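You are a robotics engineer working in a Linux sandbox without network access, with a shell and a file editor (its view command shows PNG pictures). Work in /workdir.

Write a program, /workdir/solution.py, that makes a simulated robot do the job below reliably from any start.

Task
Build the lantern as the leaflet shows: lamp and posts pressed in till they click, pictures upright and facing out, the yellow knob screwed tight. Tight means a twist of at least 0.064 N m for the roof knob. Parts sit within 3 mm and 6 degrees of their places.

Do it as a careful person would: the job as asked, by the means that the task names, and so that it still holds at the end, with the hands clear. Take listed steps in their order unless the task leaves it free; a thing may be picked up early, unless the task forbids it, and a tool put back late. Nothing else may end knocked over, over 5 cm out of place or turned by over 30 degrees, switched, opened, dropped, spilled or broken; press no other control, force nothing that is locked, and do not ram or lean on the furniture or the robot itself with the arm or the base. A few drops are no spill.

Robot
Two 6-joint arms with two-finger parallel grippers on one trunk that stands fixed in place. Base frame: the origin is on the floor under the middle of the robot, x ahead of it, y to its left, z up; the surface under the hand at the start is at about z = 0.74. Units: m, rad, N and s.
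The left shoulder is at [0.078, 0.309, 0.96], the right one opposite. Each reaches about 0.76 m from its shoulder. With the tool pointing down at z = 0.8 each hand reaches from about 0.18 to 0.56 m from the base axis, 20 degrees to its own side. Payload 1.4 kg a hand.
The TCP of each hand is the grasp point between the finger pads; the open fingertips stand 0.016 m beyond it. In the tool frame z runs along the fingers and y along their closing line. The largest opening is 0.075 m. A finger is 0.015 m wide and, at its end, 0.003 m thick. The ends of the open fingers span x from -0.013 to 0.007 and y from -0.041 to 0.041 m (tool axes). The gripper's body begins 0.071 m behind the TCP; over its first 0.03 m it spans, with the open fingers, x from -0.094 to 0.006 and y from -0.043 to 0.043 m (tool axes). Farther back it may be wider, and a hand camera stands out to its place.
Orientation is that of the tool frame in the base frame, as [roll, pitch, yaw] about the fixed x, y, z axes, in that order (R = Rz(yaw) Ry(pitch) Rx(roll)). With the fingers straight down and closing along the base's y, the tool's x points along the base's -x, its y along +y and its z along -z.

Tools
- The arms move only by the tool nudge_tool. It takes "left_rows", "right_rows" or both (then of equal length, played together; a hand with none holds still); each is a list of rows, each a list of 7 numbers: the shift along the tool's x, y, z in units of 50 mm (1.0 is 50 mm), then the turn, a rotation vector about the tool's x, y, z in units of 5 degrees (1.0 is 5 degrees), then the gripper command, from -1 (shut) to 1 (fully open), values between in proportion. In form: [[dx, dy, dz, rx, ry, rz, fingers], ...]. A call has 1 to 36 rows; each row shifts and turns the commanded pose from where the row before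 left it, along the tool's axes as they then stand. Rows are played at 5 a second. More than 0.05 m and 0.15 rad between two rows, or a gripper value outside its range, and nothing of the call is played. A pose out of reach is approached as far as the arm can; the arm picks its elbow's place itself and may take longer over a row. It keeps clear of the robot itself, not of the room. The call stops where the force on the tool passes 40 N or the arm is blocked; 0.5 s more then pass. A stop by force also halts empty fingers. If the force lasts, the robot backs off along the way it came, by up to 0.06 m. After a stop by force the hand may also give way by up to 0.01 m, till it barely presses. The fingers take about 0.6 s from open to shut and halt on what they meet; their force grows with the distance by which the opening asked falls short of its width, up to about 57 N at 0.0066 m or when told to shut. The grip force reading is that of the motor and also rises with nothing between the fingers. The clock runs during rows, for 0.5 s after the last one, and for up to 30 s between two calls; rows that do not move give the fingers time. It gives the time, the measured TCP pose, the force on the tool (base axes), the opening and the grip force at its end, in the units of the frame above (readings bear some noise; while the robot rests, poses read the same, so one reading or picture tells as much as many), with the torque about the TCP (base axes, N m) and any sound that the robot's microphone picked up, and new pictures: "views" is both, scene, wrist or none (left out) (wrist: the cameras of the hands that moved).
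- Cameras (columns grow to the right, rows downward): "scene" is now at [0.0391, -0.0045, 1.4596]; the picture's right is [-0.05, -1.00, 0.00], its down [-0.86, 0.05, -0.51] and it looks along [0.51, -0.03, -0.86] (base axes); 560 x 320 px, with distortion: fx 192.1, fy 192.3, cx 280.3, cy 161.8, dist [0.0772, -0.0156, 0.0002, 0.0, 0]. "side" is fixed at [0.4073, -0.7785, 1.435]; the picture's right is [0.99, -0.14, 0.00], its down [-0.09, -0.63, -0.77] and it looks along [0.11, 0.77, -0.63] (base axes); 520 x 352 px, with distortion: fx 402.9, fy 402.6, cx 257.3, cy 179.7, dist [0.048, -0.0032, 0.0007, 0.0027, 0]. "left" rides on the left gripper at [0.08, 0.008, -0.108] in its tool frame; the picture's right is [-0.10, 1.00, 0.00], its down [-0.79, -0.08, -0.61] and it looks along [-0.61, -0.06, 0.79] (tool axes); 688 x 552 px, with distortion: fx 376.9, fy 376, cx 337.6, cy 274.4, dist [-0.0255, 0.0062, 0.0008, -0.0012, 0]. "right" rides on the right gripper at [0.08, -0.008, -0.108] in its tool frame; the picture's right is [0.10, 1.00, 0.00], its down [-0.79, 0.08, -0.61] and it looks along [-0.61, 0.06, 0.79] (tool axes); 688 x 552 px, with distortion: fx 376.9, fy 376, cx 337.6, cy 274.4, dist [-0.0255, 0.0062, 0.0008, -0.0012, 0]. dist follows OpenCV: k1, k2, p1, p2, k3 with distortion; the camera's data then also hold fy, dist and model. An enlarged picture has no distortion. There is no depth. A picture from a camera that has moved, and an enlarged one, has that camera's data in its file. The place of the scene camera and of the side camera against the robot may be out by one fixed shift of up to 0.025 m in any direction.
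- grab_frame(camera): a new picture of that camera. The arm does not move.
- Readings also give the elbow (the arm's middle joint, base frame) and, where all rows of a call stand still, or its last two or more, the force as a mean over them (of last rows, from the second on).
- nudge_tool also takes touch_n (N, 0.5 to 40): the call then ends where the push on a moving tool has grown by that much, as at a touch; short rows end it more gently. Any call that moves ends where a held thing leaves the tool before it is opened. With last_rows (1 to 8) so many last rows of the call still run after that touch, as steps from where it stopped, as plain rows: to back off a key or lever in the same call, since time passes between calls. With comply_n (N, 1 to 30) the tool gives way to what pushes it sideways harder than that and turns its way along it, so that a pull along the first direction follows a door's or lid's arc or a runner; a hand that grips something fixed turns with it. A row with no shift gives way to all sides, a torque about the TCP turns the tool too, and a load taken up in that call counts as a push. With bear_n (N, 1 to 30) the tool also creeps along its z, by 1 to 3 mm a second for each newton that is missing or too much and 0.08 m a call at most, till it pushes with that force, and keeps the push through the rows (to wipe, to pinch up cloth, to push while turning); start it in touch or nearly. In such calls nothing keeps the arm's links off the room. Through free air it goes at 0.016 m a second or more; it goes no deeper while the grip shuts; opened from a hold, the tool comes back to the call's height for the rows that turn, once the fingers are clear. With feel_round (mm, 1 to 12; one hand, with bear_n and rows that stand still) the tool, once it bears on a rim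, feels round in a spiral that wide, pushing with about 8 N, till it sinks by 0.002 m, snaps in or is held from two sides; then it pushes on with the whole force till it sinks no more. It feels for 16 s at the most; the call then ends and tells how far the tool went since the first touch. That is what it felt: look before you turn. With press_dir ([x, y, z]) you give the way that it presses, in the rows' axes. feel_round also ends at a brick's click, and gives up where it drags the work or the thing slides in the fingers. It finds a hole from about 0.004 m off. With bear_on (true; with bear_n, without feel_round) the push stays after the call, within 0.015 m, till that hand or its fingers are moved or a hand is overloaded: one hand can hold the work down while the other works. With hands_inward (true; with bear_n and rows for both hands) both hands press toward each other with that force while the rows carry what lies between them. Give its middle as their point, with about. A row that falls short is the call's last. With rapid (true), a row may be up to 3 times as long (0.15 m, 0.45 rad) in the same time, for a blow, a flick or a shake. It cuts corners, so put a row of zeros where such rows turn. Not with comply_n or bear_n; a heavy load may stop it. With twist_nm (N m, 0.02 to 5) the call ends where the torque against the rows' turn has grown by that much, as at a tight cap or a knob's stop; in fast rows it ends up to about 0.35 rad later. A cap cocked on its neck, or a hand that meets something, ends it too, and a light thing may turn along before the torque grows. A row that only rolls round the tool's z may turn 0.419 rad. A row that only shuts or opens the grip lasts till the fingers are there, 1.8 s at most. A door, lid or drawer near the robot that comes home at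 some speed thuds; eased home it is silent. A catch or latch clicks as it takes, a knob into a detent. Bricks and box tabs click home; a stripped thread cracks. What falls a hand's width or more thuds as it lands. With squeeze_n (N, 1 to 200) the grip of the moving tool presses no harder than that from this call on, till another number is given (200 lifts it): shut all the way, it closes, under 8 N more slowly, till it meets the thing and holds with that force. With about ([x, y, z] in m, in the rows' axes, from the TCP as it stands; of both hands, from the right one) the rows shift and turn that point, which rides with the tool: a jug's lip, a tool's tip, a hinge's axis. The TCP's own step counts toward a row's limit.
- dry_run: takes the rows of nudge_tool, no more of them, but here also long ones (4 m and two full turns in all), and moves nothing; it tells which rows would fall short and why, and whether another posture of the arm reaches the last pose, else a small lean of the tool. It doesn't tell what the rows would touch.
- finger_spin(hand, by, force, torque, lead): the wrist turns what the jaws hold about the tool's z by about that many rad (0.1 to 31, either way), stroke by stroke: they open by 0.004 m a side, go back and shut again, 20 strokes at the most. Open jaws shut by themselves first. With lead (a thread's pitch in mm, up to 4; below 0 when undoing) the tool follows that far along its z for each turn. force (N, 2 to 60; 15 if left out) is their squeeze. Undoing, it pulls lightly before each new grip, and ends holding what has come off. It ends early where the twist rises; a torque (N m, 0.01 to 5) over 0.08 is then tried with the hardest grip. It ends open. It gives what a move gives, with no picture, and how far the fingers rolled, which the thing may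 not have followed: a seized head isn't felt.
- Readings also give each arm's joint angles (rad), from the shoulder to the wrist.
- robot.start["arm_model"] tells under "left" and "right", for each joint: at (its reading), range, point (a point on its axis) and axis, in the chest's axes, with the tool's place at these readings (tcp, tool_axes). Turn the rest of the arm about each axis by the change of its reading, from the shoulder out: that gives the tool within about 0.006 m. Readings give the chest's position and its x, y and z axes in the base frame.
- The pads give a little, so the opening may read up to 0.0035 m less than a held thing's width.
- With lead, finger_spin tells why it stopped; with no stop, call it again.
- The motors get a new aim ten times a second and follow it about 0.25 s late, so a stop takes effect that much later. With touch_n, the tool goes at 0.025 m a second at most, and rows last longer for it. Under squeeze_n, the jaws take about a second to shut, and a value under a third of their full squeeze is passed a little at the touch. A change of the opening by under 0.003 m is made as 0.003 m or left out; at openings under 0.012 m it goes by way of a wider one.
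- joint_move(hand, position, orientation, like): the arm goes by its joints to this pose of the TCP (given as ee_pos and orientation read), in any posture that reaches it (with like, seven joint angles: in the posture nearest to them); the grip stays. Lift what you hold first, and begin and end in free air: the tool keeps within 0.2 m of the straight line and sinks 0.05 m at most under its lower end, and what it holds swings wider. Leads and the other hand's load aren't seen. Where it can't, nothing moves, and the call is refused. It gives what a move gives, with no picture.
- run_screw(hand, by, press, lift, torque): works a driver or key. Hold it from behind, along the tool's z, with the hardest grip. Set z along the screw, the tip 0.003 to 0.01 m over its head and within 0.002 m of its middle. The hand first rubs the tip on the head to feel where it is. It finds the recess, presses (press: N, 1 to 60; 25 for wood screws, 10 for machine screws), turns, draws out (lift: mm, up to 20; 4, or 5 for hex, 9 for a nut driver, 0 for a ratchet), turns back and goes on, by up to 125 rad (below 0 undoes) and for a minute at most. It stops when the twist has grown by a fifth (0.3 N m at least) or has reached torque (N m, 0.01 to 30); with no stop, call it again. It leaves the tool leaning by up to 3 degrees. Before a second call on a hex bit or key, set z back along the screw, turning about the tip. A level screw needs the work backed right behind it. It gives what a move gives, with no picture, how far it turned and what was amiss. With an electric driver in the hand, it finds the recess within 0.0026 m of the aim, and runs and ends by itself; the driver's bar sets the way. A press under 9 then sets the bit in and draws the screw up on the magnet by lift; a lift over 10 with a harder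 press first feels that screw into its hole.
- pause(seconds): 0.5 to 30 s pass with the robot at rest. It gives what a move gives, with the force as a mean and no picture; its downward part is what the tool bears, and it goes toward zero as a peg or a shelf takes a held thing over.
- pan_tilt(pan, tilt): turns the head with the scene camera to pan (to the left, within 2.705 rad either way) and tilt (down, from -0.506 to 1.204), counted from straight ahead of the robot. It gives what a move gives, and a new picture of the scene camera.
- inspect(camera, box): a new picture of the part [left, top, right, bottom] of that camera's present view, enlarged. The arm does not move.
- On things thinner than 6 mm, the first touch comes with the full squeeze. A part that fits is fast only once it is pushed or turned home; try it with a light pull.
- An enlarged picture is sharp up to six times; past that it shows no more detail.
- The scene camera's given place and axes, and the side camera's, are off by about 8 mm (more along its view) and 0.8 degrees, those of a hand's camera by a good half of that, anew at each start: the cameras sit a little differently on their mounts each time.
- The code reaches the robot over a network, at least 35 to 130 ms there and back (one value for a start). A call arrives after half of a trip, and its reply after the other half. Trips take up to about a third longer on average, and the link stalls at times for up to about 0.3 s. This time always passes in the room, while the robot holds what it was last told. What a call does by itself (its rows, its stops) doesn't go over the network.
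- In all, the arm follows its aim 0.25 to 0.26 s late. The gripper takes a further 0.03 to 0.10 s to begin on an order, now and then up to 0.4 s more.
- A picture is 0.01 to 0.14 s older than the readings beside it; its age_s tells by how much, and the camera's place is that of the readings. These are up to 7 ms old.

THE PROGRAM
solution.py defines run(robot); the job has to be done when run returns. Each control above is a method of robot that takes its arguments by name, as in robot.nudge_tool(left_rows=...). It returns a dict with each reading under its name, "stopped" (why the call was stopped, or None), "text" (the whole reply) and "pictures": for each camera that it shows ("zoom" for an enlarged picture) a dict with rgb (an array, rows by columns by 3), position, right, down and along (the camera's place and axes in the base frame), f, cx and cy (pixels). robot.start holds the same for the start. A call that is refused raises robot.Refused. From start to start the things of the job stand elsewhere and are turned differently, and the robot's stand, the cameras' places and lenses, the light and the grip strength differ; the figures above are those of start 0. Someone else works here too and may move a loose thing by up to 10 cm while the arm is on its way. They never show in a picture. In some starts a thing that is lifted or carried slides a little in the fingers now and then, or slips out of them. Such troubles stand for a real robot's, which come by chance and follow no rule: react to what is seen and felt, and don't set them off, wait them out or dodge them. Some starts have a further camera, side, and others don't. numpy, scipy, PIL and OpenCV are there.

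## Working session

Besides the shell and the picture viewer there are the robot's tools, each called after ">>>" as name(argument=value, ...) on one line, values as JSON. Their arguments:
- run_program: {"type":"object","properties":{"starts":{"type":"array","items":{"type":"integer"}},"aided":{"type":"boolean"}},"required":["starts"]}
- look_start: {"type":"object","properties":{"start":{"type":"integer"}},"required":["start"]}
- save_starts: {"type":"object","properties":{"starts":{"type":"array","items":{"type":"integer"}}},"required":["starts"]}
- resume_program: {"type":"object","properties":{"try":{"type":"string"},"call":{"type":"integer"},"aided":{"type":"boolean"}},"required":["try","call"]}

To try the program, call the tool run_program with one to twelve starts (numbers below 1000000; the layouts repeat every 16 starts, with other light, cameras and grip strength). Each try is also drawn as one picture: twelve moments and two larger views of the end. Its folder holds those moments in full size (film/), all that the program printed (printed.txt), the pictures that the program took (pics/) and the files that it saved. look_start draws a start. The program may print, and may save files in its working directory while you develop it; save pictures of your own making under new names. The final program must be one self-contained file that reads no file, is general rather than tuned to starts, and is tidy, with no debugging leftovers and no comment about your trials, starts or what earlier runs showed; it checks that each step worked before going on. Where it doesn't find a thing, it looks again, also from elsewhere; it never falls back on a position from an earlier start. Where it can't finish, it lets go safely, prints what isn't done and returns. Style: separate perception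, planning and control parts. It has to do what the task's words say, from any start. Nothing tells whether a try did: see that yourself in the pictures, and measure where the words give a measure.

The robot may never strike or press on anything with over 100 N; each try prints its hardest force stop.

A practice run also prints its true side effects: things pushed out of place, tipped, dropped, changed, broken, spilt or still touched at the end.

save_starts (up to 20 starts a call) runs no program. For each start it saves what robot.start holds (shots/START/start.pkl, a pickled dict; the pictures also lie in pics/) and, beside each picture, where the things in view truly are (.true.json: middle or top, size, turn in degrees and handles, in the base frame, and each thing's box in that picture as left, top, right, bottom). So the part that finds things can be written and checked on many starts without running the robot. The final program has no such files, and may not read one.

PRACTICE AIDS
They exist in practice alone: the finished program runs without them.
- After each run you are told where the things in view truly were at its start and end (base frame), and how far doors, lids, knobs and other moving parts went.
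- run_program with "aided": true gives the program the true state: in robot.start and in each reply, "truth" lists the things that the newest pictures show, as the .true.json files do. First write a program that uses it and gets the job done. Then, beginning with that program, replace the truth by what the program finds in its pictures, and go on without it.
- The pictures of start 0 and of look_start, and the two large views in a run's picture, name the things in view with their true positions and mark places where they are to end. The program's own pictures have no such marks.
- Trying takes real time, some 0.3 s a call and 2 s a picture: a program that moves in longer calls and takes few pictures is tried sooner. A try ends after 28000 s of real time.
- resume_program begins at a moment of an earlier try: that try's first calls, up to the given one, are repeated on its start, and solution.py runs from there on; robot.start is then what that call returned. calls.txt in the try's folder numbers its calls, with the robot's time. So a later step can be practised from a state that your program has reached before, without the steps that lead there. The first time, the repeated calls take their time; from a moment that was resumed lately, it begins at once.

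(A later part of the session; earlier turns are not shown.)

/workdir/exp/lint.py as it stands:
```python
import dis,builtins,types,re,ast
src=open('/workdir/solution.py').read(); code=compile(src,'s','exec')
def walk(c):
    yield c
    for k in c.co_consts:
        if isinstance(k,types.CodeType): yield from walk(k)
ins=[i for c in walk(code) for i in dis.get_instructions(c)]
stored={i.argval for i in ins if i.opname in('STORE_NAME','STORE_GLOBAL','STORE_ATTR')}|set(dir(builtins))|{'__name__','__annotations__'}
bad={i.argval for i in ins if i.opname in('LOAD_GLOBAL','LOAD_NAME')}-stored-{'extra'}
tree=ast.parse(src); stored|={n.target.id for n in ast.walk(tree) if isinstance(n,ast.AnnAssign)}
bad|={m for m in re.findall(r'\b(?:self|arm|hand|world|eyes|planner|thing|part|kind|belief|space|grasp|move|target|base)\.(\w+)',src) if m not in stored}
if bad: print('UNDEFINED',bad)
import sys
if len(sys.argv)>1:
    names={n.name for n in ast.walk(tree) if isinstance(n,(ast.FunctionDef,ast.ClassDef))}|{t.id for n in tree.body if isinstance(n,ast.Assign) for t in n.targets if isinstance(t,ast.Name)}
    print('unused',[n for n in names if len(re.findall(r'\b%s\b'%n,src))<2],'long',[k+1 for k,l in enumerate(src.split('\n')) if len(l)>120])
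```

```bash
cd /workdir && cat src/i_task.py
```

```text
# ---------------------------------------------------------------- the job

GENTLE, FIRM = 20, 200
TIGHT = 0.2


class Builder:
    """Carries out the leaflet's steps, checking each before the next."""

    def __init__(self, robot):
        self.robot = robot
        self.move = self.origin = None
        self.forget()

    def forget(self):
        self.world = World(self.robot.start)
        self.eyes = Eyes(self.robot, self.world)
        self.planner = Planner(self.world)
        self.arms = {hand: Arm(self.robot, self.world, hand) for hand in self.world.hands.values()}

    # ---- getting to know the table

    def survey(self):
        """Finds the kit and learns the arms' errors from its large parts, which have to stay put meanwhile."""
        self.forget()
        world, eyes = self.world, self.eyes
        for arm in self.arms.values():
            arm.take_over(self.robot.pause(seconds=0.5))
            arm.withdraw()
        view = eyes.mount_head()
        for thing in (world.leaflet, world.roof, world.base, world.post_rack, world.panel_rack, world.stand,
                      world.lamp, world.knob):
            eyes.find(view, thing)
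        eyes.map_table(view)
        marks = [thing for thing in (world.base, world.roof) if thing.known]
        if not marks:
            raise Setback('the kit is not in sight')
        for arm in self.arms.values():
            self.calibrate(arm, marks)
            if any(eyes.look('scene', [mark])[0] is False for mark in marks):
                raise Setback('a part was moved while the arms were being checked')

    def calibrate(self, arm, marks):
        """Looks at the marks with a hand's camera, from unlike postures."""
        hand, mounted = arm.hand, self.eyes.mount_wrist(arm.side)
        nearest = min(marks, key=lambda thing: norm(thing.middle - hand.chain.foot))
        visited = []
        for margin in (60, 45, 35, 30):
            mark = nearest if len(visited) % 2 else marks[0]
            postures = self.planner.viewpoints(hand, mark.middle, margin * MM)
            if postures:
                visited.append(max(postures, key=lambda q: min([norm(q - old) for old in visited],
                                                               default=-norm(q - hand.q))))
                arm.travel(visited[-1], 0.8 * margin * MM)
                mounted = mounted or self.eyes.mount_wrist(arm.side)
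                view = self.eyes.picture(arm.side)
                for thing in [mark] + [other for other in marks if other is not mark]:
                    self.eyes.measure(view, thing)
        arm.park()

    def take_stock(self):
        world = self.world
        for thing in (world.base, world.roof, world.post_rack, world.panel_rack, world.lamp, world.knob):
            if not thing.known:
                self.locate(thing)
        self.eyes.find_pictures(world.panels)
        self.planner.choose_site()

    def park(self, but=None):
        for arm in self.arms.values():
            if arm is not but:
                arm.park()

    def spot(self, thing):
        """Checks with the head's camera that a thing is where it was, and else looks over the table for it."""
        if not thing.known or self.eyes.look('scene', [thing])[0] is False:
            self.park()
            thing.known = self.in_berth(thing) or self.eyes.find(self.eyes.picture('scene'), thing)
        return thing.known

    def in_berth(self, part):
        """Whether a lost part has fallen into a seat or slot that it was over."""
        last = part.frame()
        for holder, seats in berths(self.world, part):
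            fitting = Fitting(part, holder, seats, last.T)
            if fitting.aside() < 12 * MM:
                fitting.assume(0, spread((1, 1, 5), 3))
                if self.eyes.look('scene', [part])[0]:
                    return True
                part.put(last)
        return False

    def locate(self, thing):
        if not self.spot(thing):
            self.search(thing)

    def review(self, but=None):
        """Checks on the loose things, which someone else may have moved."""
        for thing in self.world.loose:
            if thing.parent is None and thing is not but:
                self.spot(thing)

    def search(self, thing):
        """Looks with the hands' cameras, first where the head's camera doesn't see bare table."""
        world, eyes = self.world, self.eyes
        reach = np.min([np.linalg.norm((SPOTS - hand.chain.foot)[..., :2], axis=2) for hand in self.arms], axis=0)
        free = np.all([reach < 0.62, eyes.inset(SPOTS) > 0.01, (np.indices(reach.shape) % 2).all(0)]
                      + [flat_distance(SPOTS, other) > 0.01 for other in world.known()], axis=0)
        spots, chance = SPOTS[free] + EZ * 15 * MM, np.where(eyes.wooden(eyes.picture('scene')), 0.03, 1.0)[free]
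        nearness = np.exp(-((spots[:, None] - spots) ** 2).sum(-1) / 0.08 ** 2)
        for _ in range(8):
            focus = (nearness @ chance).argmax()
            hand = self.planner.nearest_hand(spots[focus])
            mount = world.cameras[hand.side].local
            sights = [(q, eyes.in_sight(hand.side, hand.forward(q) @ mount, spots, 15 * MM)[1])
                      for q in self.planner.viewpoints(hand, spots[focus], 25 * MM)]
            if sights:
                q, seen = max(sights, key=lambda sight: (chance * nearness[focus] ** 0.3)[sight[1]].sum())
                self.park(but=self.arms[hand])
                self.arms[hand].open(WIDEST)
                self.arms[hand].travel(q, 20 * MM)
                if eyes.find(eyes.picture(hand.side), thing):
                    return self.park()
                chance[seen] *= 0.1
            chance *= 1 - 0.5 * nearness[focus]
        raise Setback('the %s is nowhere to be seen' % thing.kind.name)

    def study_peg(self, lamp):
        """Looks at the loose lamp's square peg, as its round body doesn't tell how that is turned."""
        arm = self.arms[self.planner.nearest_hand(lamp.middle)]
        self.park(but=arm)
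        for _ in range(2):
            if (q := self.planner.peg_view(arm.hand, lamp)) is None:
                return
            arm.open(WIDEST)
            arm.travel(q)
            lamp.loosen(spread(0, (0, 0, 30)), lamp.T)
            self.confirm(arm, lamp)
            if not self.eyes.reverse_lamp(arm.side, lamp):
                return

    def confirm(self, arm, thing):
        """Measures a thing from close by, and gives it up for lost if it isn't there."""
        if self.sight(arm.side, [thing])[0] is False and not thing.fitted:
            thing.known = False
            raise Setback('the %s is not where it was' % thing.kind.name)

    # ---- handling parts

    def reach_for(self, thing, move):
        """Brings the open fingers round a part, aiming by close looks at it; returns the arm."""
        arm, grasp = self.arms[move.hand], move.grasp
        relative = inv(footing(thing.T)) @ grasp.tool
        self.park(but=arm)
        arm.open(grasp.width + grasp.gape)
        arm.travel(arm.posture(raised(grasp.tool, APPROACH)))
        arm.part = thing
        self.confirm(arm, thing)
        arm.settle(raised(footing(thing.T) @ relative, APPROACH - 10 * MM), 2.5 * MM)
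        arm.line(raised(footing(thing.T) @ relative, 10 * MM), pace=0.3)
        arm.settle(footing(thing.T) @ relative, 1.3 * MM)
        self.eyes.look(arm.side, [thing])
        arm.settle(footing(thing.T) @ relative, 1.3 * MM)
        return arm

    def pick(self, thing, move):
        """Takes hold of a part; returns the arm."""
        arm = self.reach_for(thing, move)
        self.move, self.origin = move, thing.T
        if not -min(5, move.grasp.width / 2) < arm.close(GENTLE, FIRM) - move.grasp.width < 2:
            arm.open(max(move.grasp.width, arm.hand.width / MM) + move.grasp.gape)
            thing.known = thing.fitted
            raise Setback('the grip on the %s failed' % thing.kind.name)
        thing.attach(arm.hand)
        thing.local = squared_up(thing.kind, thing.local)
        thing.loosen(spread((0.4, 1, 0.4), (2, 1, 2)), arm.hand.T)
        return arm

    def let_go(self, arm, part, gape):
        """Opens and lifts the hand; returns what was set down."""
        arm.relax()
        arm.open(arm.hand.width / MM + gape)
        lowest = self.world.release(part)
        arm.rise(APPROACH)
        return lowest

    def sight(self, camera, things):
        """Measures things; one that is not just where it is expected is looked for round about."""
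        seen = self.eyes.look(camera, things)
        for k, thing in enumerate(things):
            if seen[k] is False and (not thing.fitted or thing.parent in self.arms):
                thing.loosen(spread(4, 4), pose(thing.middle))
                seen[k] = self.eyes.look(camera, [thing], 20 * MM)[0]
        return seen

    def check_hold(self, arm, part, *others):
        """Measures how a part sits in the fingers, and other things with it."""
        if not arm.holds():
            raise Setback('the %s slipped out of the fingers' % part.kind.name)
        part.loosen(spread(0.1, 0.3), arm.hand.T)
        return self.sight(arm.side, [part, *others])

    def put_down(self, arm, part, goal):
        """Sets a held part on the table, or the base that hangs from it."""
        arm.travel(arm.posture(raised(setting(part.kind, goal, part.local), 25 * MM)))
        self.check_hold(arm, part)
        tool = setting(part.kind, goal, part.local)
        arm.settle(raised(tool, 8 * MM), 3 * MM)
        arm.sink((arm.hand.T - tool)[2, 3] + 2 * MM)
        resting = self.let_go(arm, part, 14)
        resting.loosen(spread(2, 10 if resting is part else 4), pose(resting.middle))
        resting.rest()
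        resting.known = self.eyes.look(arm.side, [resting])[0] is not False

    def fetch(self, part, goals, rise=0.0):
        """Picks a part up so that it can go to one of goals(), turning it on the table first if need be.

        A part that lay on its side and is still held after a setback is laid back and taken anew.
        """
        for _ in range(4):
            fresh = part.parent not in self.arms
            if fresh:
                if part.parent is None or not part.known:
                    self.review(but=part)
                    self.locate(part)
                if part.kind is LAMP and part.parent is None:
                    self.study_peg(part)
                self.pick(part, self.planner.next_move(part, goals(), rise)).rise(APPROACH)
            arm = self.arms[part.parent]
            self.check_hold(arm, part)
            if not self.move.final:
                self.put_down(arm, part, self.move.goal)
            elif not fresh and not is_upright(self.origin):
                self.put_down(arm, part, self.origin)
            else:
                onward = self.planner.onward(part, goals(), rise, self.move.grasp.width)
                return arm, (onward if np.isfinite(onward.cost) else self.move).goal
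        raise Setback('the %s does not come to hand' % part.kind.name)

    def shift(self, part, way):
        """Brings a loose part to a free spot, where it rests in the given way."""
        arm, goal = self.fetch(part, lambda: self.planner.resting_places(part, way))
        self.put_down(arm, part, goal)

    # ---- fitting parts

    def watch(self, arm, fitting):
        """Measures a held part against its seat."""
        part, target = fitting.part, fitting.target
        guides = [post for post in self.world.posts
                  if part.kind is PANEL and norm((post.local - fitting.seat)[:3, 3]) < 1.2 * CORNER * MM]
        if not any(self.check_hold(arm, part, target, *guides)[1:]) and self.sight('scene', [target, part])[0] is False:
            raise Setback('the %s is not where it was' % target.kind.name)

    def watch_after_touch(self, arm, fitting):
        self.world.jostle(0.5, 1)
        fitting.part.loosen(spread(0.3, 1), arm.hand.T)
        self.watch(arm, fitting)

    def insert(self, arm, fitting):
        """Lines a held part up over its seat and starts it in."""
        arm.travel(arm.posture(fitting.tool(fitting.entry + HOVER)))
        for _ in range(4):
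            self.watch(arm, fitting)
            for _ in range(5):
                arm.settle(fitting.tool(fitting.entry + 3 * MM), 0.7 * MM, fitting.foot())
                self.watch(arm, fitting)
                if fitting.aside() < 1.0 * MM:
                    break
            arm.sink(fitting.height() - fitting.entry + 4 * MM)
            touch = arm.hand.T
            for force in (3, 5):
                if fitting.height() > fitting.entry - 6 * MM:
                    arm.push(force, fitting.foot())
            self.watch_after_touch(arm, fitting)
            if not fitting.entered() and fitting.aside() < 1.8 * MM:
                arm.wiggle(raised(touch, -3 * MM), fitting.foot())
                self.watch_after_touch(arm, fitting)
            if fitting.entered():
                return
            arm.relax()
            arm.rise(10 * MM)
        raise Setback('the %s does not go in' % fitting.part.kind.name)

    def start_in(self, part):
        """Brings a part to a vacant seat of the lantern and starts it in, unless it stands in one already."""
        target, seats = berths(self.world, part)[0]
        if not part.known:
            self.locate(part)
        fitting = Fitting(part, target, seats, part.T)
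        if not fitting.entered():
            self.locate(self.world.base)
            arm, goal = self.fetch(part, lambda: [target.T @ seat for seat in seats], fitting.entry)
            fitting, part.clicked = Fitting(part, target, seats, goal), False
            self.insert(arm, fitting)
        return fitting

    def hold_from_above(self, fitting):
        """Returns an arm that holds a started part so that it can push it home."""
        part = fitting.part
        if part.parent in self.arms and tilt_of(part.local) < 145 * DEG:
            self.leave(fitting)
        return self.arms.get(part.parent) or self.pick(part, self.planner.next_move(part, [part.T]))

    def leave(self, fitting):
        """Lets go of a part in its seat and measures where it has stayed."""
        part, height = fitting.part, fitting.height()
        arm = self.arms[part.parent]
        self.let_go(arm, part, 12)
        fitting.assume(height, spread((0.7, 0.7, 1.5), 1.5))
        self.world.jostle(1, 1)
        part.known = any(self.sight(camera, [fitting.target, part])[1] for camera in (arm.side, 'scene'))
        if not (part.clicked or fitting.entered()):
            raise Setback('the %s has not stayed in its seat' % part.kind.name)

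    def press(self, arm, part):
        """Presses a held part ever harder till it clicks."""
        for force in (6, 12, 17, 22, 26, 30, 34):
            if not part.clicked:
                arm.push(force, apply(part.local, part.kind.feet.mean(0)))

    def plug(self, part):
        """Presses the lamp or a post into a hole of the base."""
        fitting = self.start_in(part)
        arm = self.hold_from_above(fitting)
        with suppress(Setback):
            self.press(arm, part)
        if not part.clicked:
            self.world.mishaps.append(arm.hand.T)
        self.leave(fitting)
        if not (part.clicked or fitting.seated(0.4 * MM)):
            raise Setback('the %s has not clicked' % part.kind.name)
        fitting.assume(0, spread(0.25, 0.4))
        part.known = part.clicked = part.fitted = True

    def slide_in(self, part):
        """Lowers a panel down its grooves, or the roof over the posts."""
        fitting = self.start_in(part)
        if part.parent in self.arms or not fitting.seated(2 * MM):
            arm = self.hold_from_above(fitting)
            for _ in range(6):
                if fitting.height() > 8 * MM:
                    arm.line(fitting.tool(max(fitting.height() - 45 * MM, 0)), pace=0.15, free=False)
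                    self.watch(arm, fitting)
            for force in (3, 5):
                arm.push(force, fitting.foot())
            self.leave(fitting)
        if not fitting.seated(2 * MM):
            raise Setback('the %s is not all the way down' % part.kind.name)
        part.fitted = True

    def screw(self, fitting):
        """Turns the knob down its stud, stroke by stroke, till it is seated and resists a firm twist."""
        knob = fitting.part
        arm = self.reach_for(knob, self.planner.next_move(knob, [knob.T]))
        yaws, home = self.planner.stroke(arm.hand, knob), yaw_of(arm.hand.T)
        heights = []
        while not knob.fitted:
            self.swing(arm, knob, yaws, yaws[0])
            fitting.assume(fitting.height(), spread((0.2, 0.2, 1), 0.3))
            self.world.jostle(0.5, 1)
            knob.known = self.sight(arm.side, [fitting.target, knob])[1] is not False
            heights.append(fitting.height())
            if not knob.known or len(heights) > 4 and heights[-1] > heights[-5] - 0.4 * MM:
                raise Setback('the knob does not go down')
            arm.settle(on_knob(knob, yaws[0]), 1.5 * MM, np.zeros(3))
            arm.close(15)
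            if arm.turn([on_knob(knob, yaw) for yaw in yaws[1:]]):
                self.world.jostle(3, 5)
                if fitting.seated(1.8 * MM):
                    arm.close(FIRM)
                    knob.fitted = any(min(arm.wring(TIGHT), arm.wring(TIGHT)) > 0.7 * TIGHT for _ in range(6))
            arm.relax()
        self.swing(arm, knob, yaws, home)
        arm.rise(APPROACH)

    def swing(self, arm, knob, yaws, yaw):
        """Takes the open fingers round the knob to another heading of the stroke."""
        arm.open(KNOB.width + 20)
        now = np.mean(yaws) + wrap(yaw_of(arm.hand.T) - np.mean(yaws))
        headings = np.linspace(now, yaw, int(abs(yaw - now) / 0.12) + 2)
        arm.glide([arm.posture(raised(on_knob(knob, heading), 3 * MM)) for heading in headings])

    # ---- the leaflet's steps

    def fit_lamp(self):
        if not self.world.lamp.fitted:
            self.plug(self.world.lamp)

    def clear_site(self):
        self.review()
        for part in (self.world.roof, self.world.knob):
            if part.parent in self.arms:
                self.put_down(self.arms[part.parent], part, self.move.goal)
            elif part.known and flat_distance(self.planner.site[:3, 3], part) < SITE_RADIUS:
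                self.shift(part, way_of(part))

    def lift_base(self):
        base, lamp = self.world.base, self.world.lamp
        self.fit_lamp()
        self.clear_site()
        self.locate(base)
        goals = [self.planner.site @ spin @ lamp.local for spin in BASE.spins]
        arm = self.pick(lamp, self.planner.next_move(lamp, goals))
        self.press(arm, lamp)
        base.attach(lamp)
        base.loosen(spread(1.5, 2), base.T)
        arm.rise(25 * MM)

    def carry_base(self):
        """Lifts the base by its lamp, which tries the lamp's hold, and sets it where both arms reach over it."""
        base, lamp = self.world.base, self.world.lamp
        astray = min(distance_between(base.T, self.planner.site @ spin) for spin in BASE.spins)
        if base.parent is None and astray > 20 * MM:
            self.lift_base()
        if base.parent is lamp:
            arm = self.arms[lamp.parent]
            if self.check_hold(arm, lamp, base)[1] is False or not lamp.clicked:
                base.attach(None)
                base.known = lamp.fitted = lamp.clicked = False
                raise Setback('the lamp came out of the base')
            self.put_down(arm, lamp, self.move.goal)
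        self.fit_lamp()
        self.clear_site()

    def fit_post(self):
        self.plug(next(post for post in self.world.posts if not post.fitted))

    def fit_panel(self):
        waiting = [panel for panel in self.world.panels if not panel.fitted]
        self.slide_in(min(waiting, key=lambda panel: (panel.parent is self.world.panel_rack, panel.middle[0])))

    def fit_roof(self):
        self.slide_in(self.world.roof)

    def fit_knob(self):
        knob = self.world.knob
        if not knob.known:
            self.locate(knob)
        if not is_upright(knob.T) or knob.parent in self.arms and tilt_of(knob.local) < 160 * DEG:
            self.shift(knob, np.eye(4))
        fitting = self.start_in(knob)
        if knob.parent in self.arms:
            self.leave(fitting)
        self.screw(fitting)

    def steps(self):
        return ([('looking over the table', self.survey), ('finding the parts', self.take_stock),
                 ('the lamp', self.fit_lamp), ('the base', self.carry_base)]
                + [('post %d' % k, self.fit_post) for k in (1, 2, 3, 4)]
                + [('panel %d' % k, self.fit_panel) for k in (1, 2, 3, 4)]
                + [('the roof', self.fit_roof), ('the knob', self.fit_knob)])

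    # ---- when things go wrong

    def recover(self):
        """Takes the strain off the arms, notes what they have lost and lifts them clear."""
        for hand, arm in self.arms.items():
            part = self.world.held_by(hand)
            if part or self.world.cameras and not arm.parked():
                arm.take_over(self.robot.pause(seconds=1.0))
                self.world.mishaps.append(hand.T)
                if part and not arm.holds():
                    self.world.release(part).known, part = False, None
                if not part and arm.grip == -1:
                    arm.open(hand.width / MM + 12)
                if not (part and part.clicked) and hand.T[2, 3] < TABLE + 0.21:
                    arm.rise(APPROACH)

    def attempt(self, step, tries=8):
        for count in range(tries):
            try:
                if count:
                    self.recover()
                step()
                return True
            except (Setback, self.robot.Refused) as trouble:
                print('Setback:', trouble)
        return False

    def stand_clear(self):
        """Puts back whatever is still held and parks both arms."""
        for hand, arm in self.arms.items():
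            if part := self.world.held_by(hand):
                self.put_down(arm, part, self.origin)
        self.park()


def run(robot):
    builder = Builder(robot)
    left = builder.steps()
    while left and builder.attempt(left[0][1]):
        left.pop(0)
    if not builder.attempt(builder.stand_clear):
        left.append(('taking the hands clear', None))
    print('Not done: %s.' % ', '.join(name for name, _ in left) if left else 'The lantern is built.')
```

```bash
cd /workdir && cat exp/drop.py exp/st.py exp/plan_mc.py build.sh lg.sh; ls runs | tail -20; ls runs/041_start39 | head -40
```

```text
DROPS = {'lamp': 1, 'post': 1, 'knob': 1}
@hook(Arm, 'travel')
def _(old, self, q, margin=15 * MM):
    rng = DEV.setdefault('rng', np.random.default_rng(int(abs(sum(DEV['robot'].start['pictures']['scene']['position'])) * 1e4) if 'scene' in DEV['robot'].start.get('pictures', {}) else 0))
    part = self.world.held_by(self.hand)
    if part and not RESUME and DROPS.get(part.kind.name) and self.world.base.parent is None and rng.random() < 0.6:
        DROPS[part.kind.name] -= 1
        space = Space(self.world, self.hand, self.world.with_riders(self.hand))
        path = [self.hand.q] + space.route(self.hand.q, q, self.hand.width / MM, self.load(), margin)
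        fine = list(np.vstack([np.linspace(a, b, int(norm(a - b) / 0.03) + 2)[1:] for a, b in zip(path, path[1:])]))
        self.follow(fine[:max(1, int(len(fine) * rng.uniform(0.05, 0.8)))])
        say('  INJECTED DROP', part.kind.name, part.middle / MM)
        w = self.shut_width; self.open(self.hand.width / MM + 14); self.send([self.aim] * 3); self.close(GENTLE); self.shut_width = w
        raise Setback('test drop of the ' + part.kind.name)
    return old(self, q, margin)
import glob,sys
exec(compile(''.join(open(f).read() for f in sorted(glob.glob('/workdir/src/*.py'))+['/workdir/exp/dev.py']),'sol','exec'))
def say(*a): print(*a)
def state(run,call=None):
    fs=sorted(glob.glob('/workdir/runs/%s*/state_%s.pkl'%(run,call or '*')),key=lambda f:int(f.split('_')[-1][:-4]))
    DEV['robot']=None
    class U(_U):
        def find_class(self,m,n):
            return globals()[n] if m=='<run_path>' else super().find_class(m,n)
    return U(open(fs[-1],'rb')).load()[0]
KEEP=False
import json
from PIL import Image
def pic(f):
    d=json.load(open(f[:-3]+'json')); d['rgb']=np.array(Image.open(f).convert('RGB')); return d
exec(open('/workdir/exp/st.py').read())
import os,multiprocessing as mp
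def say(*a): pass
def calls_of(d): return {int(l.split()[2]):int(l[1:l.index(']')]) for l in open(d+'/log.txt') if 'STEP' in l}
def jog(b,th,rng,far=0.1):
    w=b.world; T0=th.T.copy()
    for _ in range(200):
        d=rng.uniform(-far,far,2)
        if norm(d)>far: continue
        m=apply(T0,th.kind.shape.middle); T=pose(m+[*d,0])@turn(EZ*rng.uniform(-3.14,3.14))@pose(-m)@T0
        pts=apply(T,th.kind.skin)
        if b.eyes.inset(pts).min()>0.01 and all(flat_distance(pts,o).min()>0.012 for o in w.known() if o is not th and not o.rides_on(th)):
            th.put(Frame(T)); return
def chain(b,th,goals,rise=0):
    out=[]
    for i in range(5):
        try: m=b.planner.next_move(th,goals(),rise)
        except Setback: return out+['NOWAY']
        out.append('%s%.1f%s'%(m.hand.side[0],m.cost,'^' if not m.final and is_upright(m.goal) else '')); th.put(Frame(m.goal))
        if m.final: return out
    return out+['LOOP']
def job(a):
    d,seed=a; run=os.path.basename(d); c=calls_of(d)
    if 3 not in c: return
    b=state(run,c[3]); w=b.world; pl=b.planner; w.loose=w.base,w.roof,w.lamp,w.knob; t0=time.time(); rng=np.random.default_rng(seed+hash(int(run.split('start')[1])))
    if seed:
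        jog(b,w.lamp,rng); jog(b,w.knob,rng)
        if seed%2==0: jog(b,w.base,rng); jog(b,w.roof,rng)
    pl.choose_site(); P=lambda t:'(%d,%d)'%tuple(t.middle[:2]/MM)
    o=[run,seed,'site(%d,%d,%d)'%(*(pl.site[:2,3]/MM).round(),yaw_of(pl.site)/DEG),'lamp'+P(w.lamp)+P(w.base)]
    o+=chain(b,w.lamp,lambda:[w.base.T@s for s in LAMP.spins],9*MM); w.lamp.put(Frame(np.eye(4)),w.base)
    for p in (w.roof,w.knob):
        if flat_distance(pl.site[:3,3],p)<SITE_RADIUS: o+=['shift',p.kind.name+P(p)]+chain(b,p,lambda:pl.resting_places(p,way_of(p)))
    try:
        m=pl.next_move(w.lamp,[pl.site@s for s in BASE.spins]); o+=['base %s%.1f'%(m.hand.side[0],m.cost)]
    except Setback: o+=['base NOWAY']
    w.base.put(Frame(pose([*rng.normal(0,.004,2),0])@pl.site@turn(EZ*rng.normal(0,.05))))
    for parts in (w.posts,sorted(w.panels,key=lambda p:p.middle[0]),[w.roof]):
        cs=[]
        for p in parts:
            tg,seats=berths(w,p)[0]; cs+=chain(b,p,lambda:[tg.T@s for s in seats],p.kind.depth*MM); p.attach(w.base)
        o+=[p.kind.name,max(cs,key=lambda s:float(s[1:].strip('^')) if s[0] in 'lr' else 99)]
    o+=['knob'+P(w.knob)]+chain(b,w.knob,lambda:pl.resting_places(w.knob,np.eye(4)))+chain(b,w.knob,lambda:[w.roof.T@s for s in KNOB_SEATS],11*MM)
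    return ' '.join(map(str,o))+' %.0fs'%(time.time()-t0)
if __name__=='__main__':
    ds=sorted(sum((glob.glob('/workdir/runs/'+g) for g in sys.argv[1].split(',')),[]))
    with mp.Pool(os.cpu_count()) as p:
        for r in p.imap(job,[(d,s) for s in eval(sys.argv[2]) for d in ds]):
            if r: print(r,flush=True)
#!/bin/bash
# usage: build.sh final | build.sh [LAST] [RESUME file] [extra file]
cd /workdir
if [ "$1" = final ]; then cat src/*.py > solution.py; exit; fi
cat src/*.py exp/dev.py $3 > solution.py
echo "LAST=${1:-99}; RESUME='${2:+/workdir/$2}'; KEEP=True" >> solution.py
python exp/lint.py
#!/bin/bash
# usage: lg.sh RUN FROMSTEP [TOSTEP]  -- log without the plain good sightings
f=$(ls -d /workdir/runs/$1*)/log.txt
sed -n "/STEP $2 /,/STEP ${3:-99} /p" $f | grep -v " ok 0\.[6-9].* \[[0-9]\] \| ok 1\.00.* \[[0-9]\] " | sed 's/  */ /g; s/\[ /[/g; s/ \]/]/g' | cut -c1-150
040_start33
040_start35
040_start37
040_start38
040_start39
040_start40
040_start41
040_start43
040_start44
040_start45
040_start46
040_start47
041_start39
041_start48
041_start49
041_start50
041_start51
041_start52
041_start58
041_start59
calls.txt
film
film.png
fits.pkl
log.txt
pics
printed.txt
s001.bin
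s002.bin
s003.bin
s004.bin
s005.bin
s006.bin
s007.bin
s008.bin
s009.bin
s010.bin
s011.bin
s012.bin
s013.bin
s014.bin
s015.bin
s016.bin
s017.bin
s018.bin
s019.bin
s020.bin
s021.bin
s022.bin
s023.bin
s024.bin
s025.bin
s026.bin
s027.bin
s028.bin
s029.bin
s030.bin
s031.bin
s032.bin
s033.bin
```

```bash
cd /workdir && ./build.sh && ./lg.sh 041_start39 14 | head -40; ./lg.sh 041_start51 3 | head -50;  ./lg.sh 041_start59 3 | head -50; ls runs/041_start39/*.pkl runs/041_start5[129]/*.pkl
```

```text
[683] STEP 14 the knob real 1784s
[685] PLAN knob from [527. 80. 752.6] left w25 c=1.0 tilt -47 yaw -100 -> [330. 340. 740.] 0.7s
[692] settle [3.2 1.8] [-1.8 -0.5 -1.] [0.2 0.3 0.2]
[694] settle [0.3] [-0.3 0.2 -2.3] [-0.1 -0.1 0.1]
[697] closed 24.8 
[699] hold w 24.8 [0.2 0.1 0.1 1.3 0.2 -0.6] [True]
[700] INJECTED DROP knob [513.5 116.5 801.7]
[703] closed 0.0 
[703] SETBACK test drop of the knob
[710] v322 find scene knob 1.00/158 [549.2 201.1 748.1] yaw 15 tilt 110
[712] SETBACK no way to bring the knob to its place
[714] SETBACK no way to bring the knob to its place
[716] SETBACK no way to bring the knob to its place
[718] SETBACK no way to bring the knob to its place
[720] SETBACK no way to bring the knob to its place
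[722] SETBACK no way to bring the knob to its place
[724] SETBACK no way to bring the knob to its place
[724] GAVE UP the knob
[39] STEP 3 the lamp real 103s
[47] PLAN lamp from [490.4 -98.5 758.1] right w38 c=2.4 tilt -20 yaw -30 -> [338.6 -84.7 758.2] STAGE 3.5s
[52] settle [3. 0.1] [0.1 0.1 -0.7] [-0.2 -0.3 0.2]
[54] settle [1.1] [0.9 0.3 -1.3] [0.1 -0.1 -0.2]
[57] closed 37.1 
[59] hold w 37.1 [-0.2 -0. 0.1 0.1 -0.2 -0.1] [True]
[62] hold w 37.1 [0. -0. 0. 0. 0.1 0.1] [True]
[63] settle [1.2] [-1.9 1.8 -0.5] [-0.1 0.2 0.8]
[72] v037 scene lamp NOT SEEN 0.00/0 [] [0. 0. 0.] [-0. -0. -0.]
[76] PLAN lamp from [328. -69.2 758.3] left w38 c=1.4 tilt -47 yaw -59 -> [362.5 246.4 765.9] 0.2s
[83] settle [1.] [0.9 0.1 1.] [0.1 -0.1 -0.2]
[87] settle [1.8 1.1 1.] [-0.9 0.2 -2.1] [0.1 0. -0.3]
[88] v040 left lamp NOT SEEN 0.34/22 [] [2. 1.4 0.3] [0.4 0.1 0.1]
[90] closed 37.1 
[92] v041 left lamp NOT SEEN 0.54/29 [] [-0.2 -0.2 -0.1] [0.2 0.1 1.1]
[93] hold w 37.1 [-0.4 0.1 0.3 0.5 0.9 0.4] [True]
[95] INJECTED DROP lamp [358.7 211. 889.3]
[96] >> nudge_tool ['heard: thud']
[98] closed 0.0 
[98] SETBACK test drop of the lamp
[105] v043 find scene lamp 0.96/76 [324.9 151.6 755.4] yaw 77 tilt 122
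[113] SETBACK no way to bring the lamp to its place
[123] SETBACK no way to bring the lamp to its place
[133] SETBACK no way to bring the lamp to its place
[143] SETBACK no way to bring the lamp to its place
[153] SETBACK no way to bring the lamp to its place
[163] SETBACK no way to bring the lamp to its place
[173] SETBACK no way to bring the lamp to its place
[173] GAVE UP the lamp
[39] STEP 3 the lamp real 103s
[47] PLAN lamp from [264.7 -210.3 758.3] right w38 c=2.3 tilt 15 yaw -17 -> [286.2 -243.4 758.3] STAGE 2.5s
[51] settle [2.6] [2.2 1. 0.8] [-0.3 -0.5 -0.]
[53] settle [0.4] [0.2 0.1 0.5] [0. 0. -0.3]
[56] closed 36.6 
[58] hold w 36.6 [-0.1 -0. -0. -0.1 0.1 0.] [True]
[60] hold w 36.6 [-0. -0. 0.1 0. -0.1 0.] [True]
[61] settle [0.9] [-0.8 -0.1 0.] [-0. 0. -0.4]
[68] v037 scene roof ok 0.74/169 [17] [-0.4 0.4 -0.1] [-0.6 -0.3 0.]
[74] PLAN lamp from [289.1 -260.3 758.2] right w38 c=1.4 tilt 35 yaw -77 -> [468.4 -213.4 765.9] 0.1s
[78] settle [1.5] [-0.3 -1.5 -1.1] [-0.4 -0.1 -0.4]
[81] settle [1.4 0.1] [-0.1 0.1 0.2] [0.2 0.1 0.1]
[84] closed 36.6 
[86] hold w 36.6 [0.5 -0. 0.1 -0.2 -1.7 -0.] [True]
[87] INJECTED DROP lamp [323.2 -259. 849.1]
[90] closed 0.0 
[90] SETBACK test drop of the lamp
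[97] v044 find scene lamp 0.92/64 [411.1 -278.5 765.6] yaw -83 tilt 34
[105] SETBACK no way to bring the lamp to its place
[115] SETBACK no way to bring the lamp to its place
[125] SETBACK no way to bring the lamp to its place
[135] SETBACK no way to bring the lamp to its place
[145] SETBACK no way to bring the lamp to its place
[155] SETBACK no way to bring the lamp to its place
[165] SETBACK no way to bring the lamp to its place
[165] GAVE UP the lamp
runs/041_start39/fits.pkl
runs/041_start39/state_124.pkl
runs/041_start39/state_180.pkl
runs/041_start39/state_40.pkl
runs/041_start39/state_41.pkl
runs/041_start39/state_421.pkl
runs/041_start39/state_456.pkl
runs/041_start39/state_484.pkl
runs/041_start39/state_513.pkl
runs/041_start39/state_550.pkl
runs/041_start39/state_584.pkl
runs/041_start39/state_617.pkl
runs/041_start39/state_648.pkl
runs/041_start39/state_683.pkl
runs/041_start51/fits.pkl
runs/041_start51/state_38.pkl
runs/041_start51/state_39.pkl
runs/041_start52/fits.pkl
runs/041_start52/state_37.pkl
runs/041_start52/state_38.pkl
runs/041_start59/fits.pkl
runs/041_start59/state_38.pkl
runs/041_start59/state_39.pkl
```

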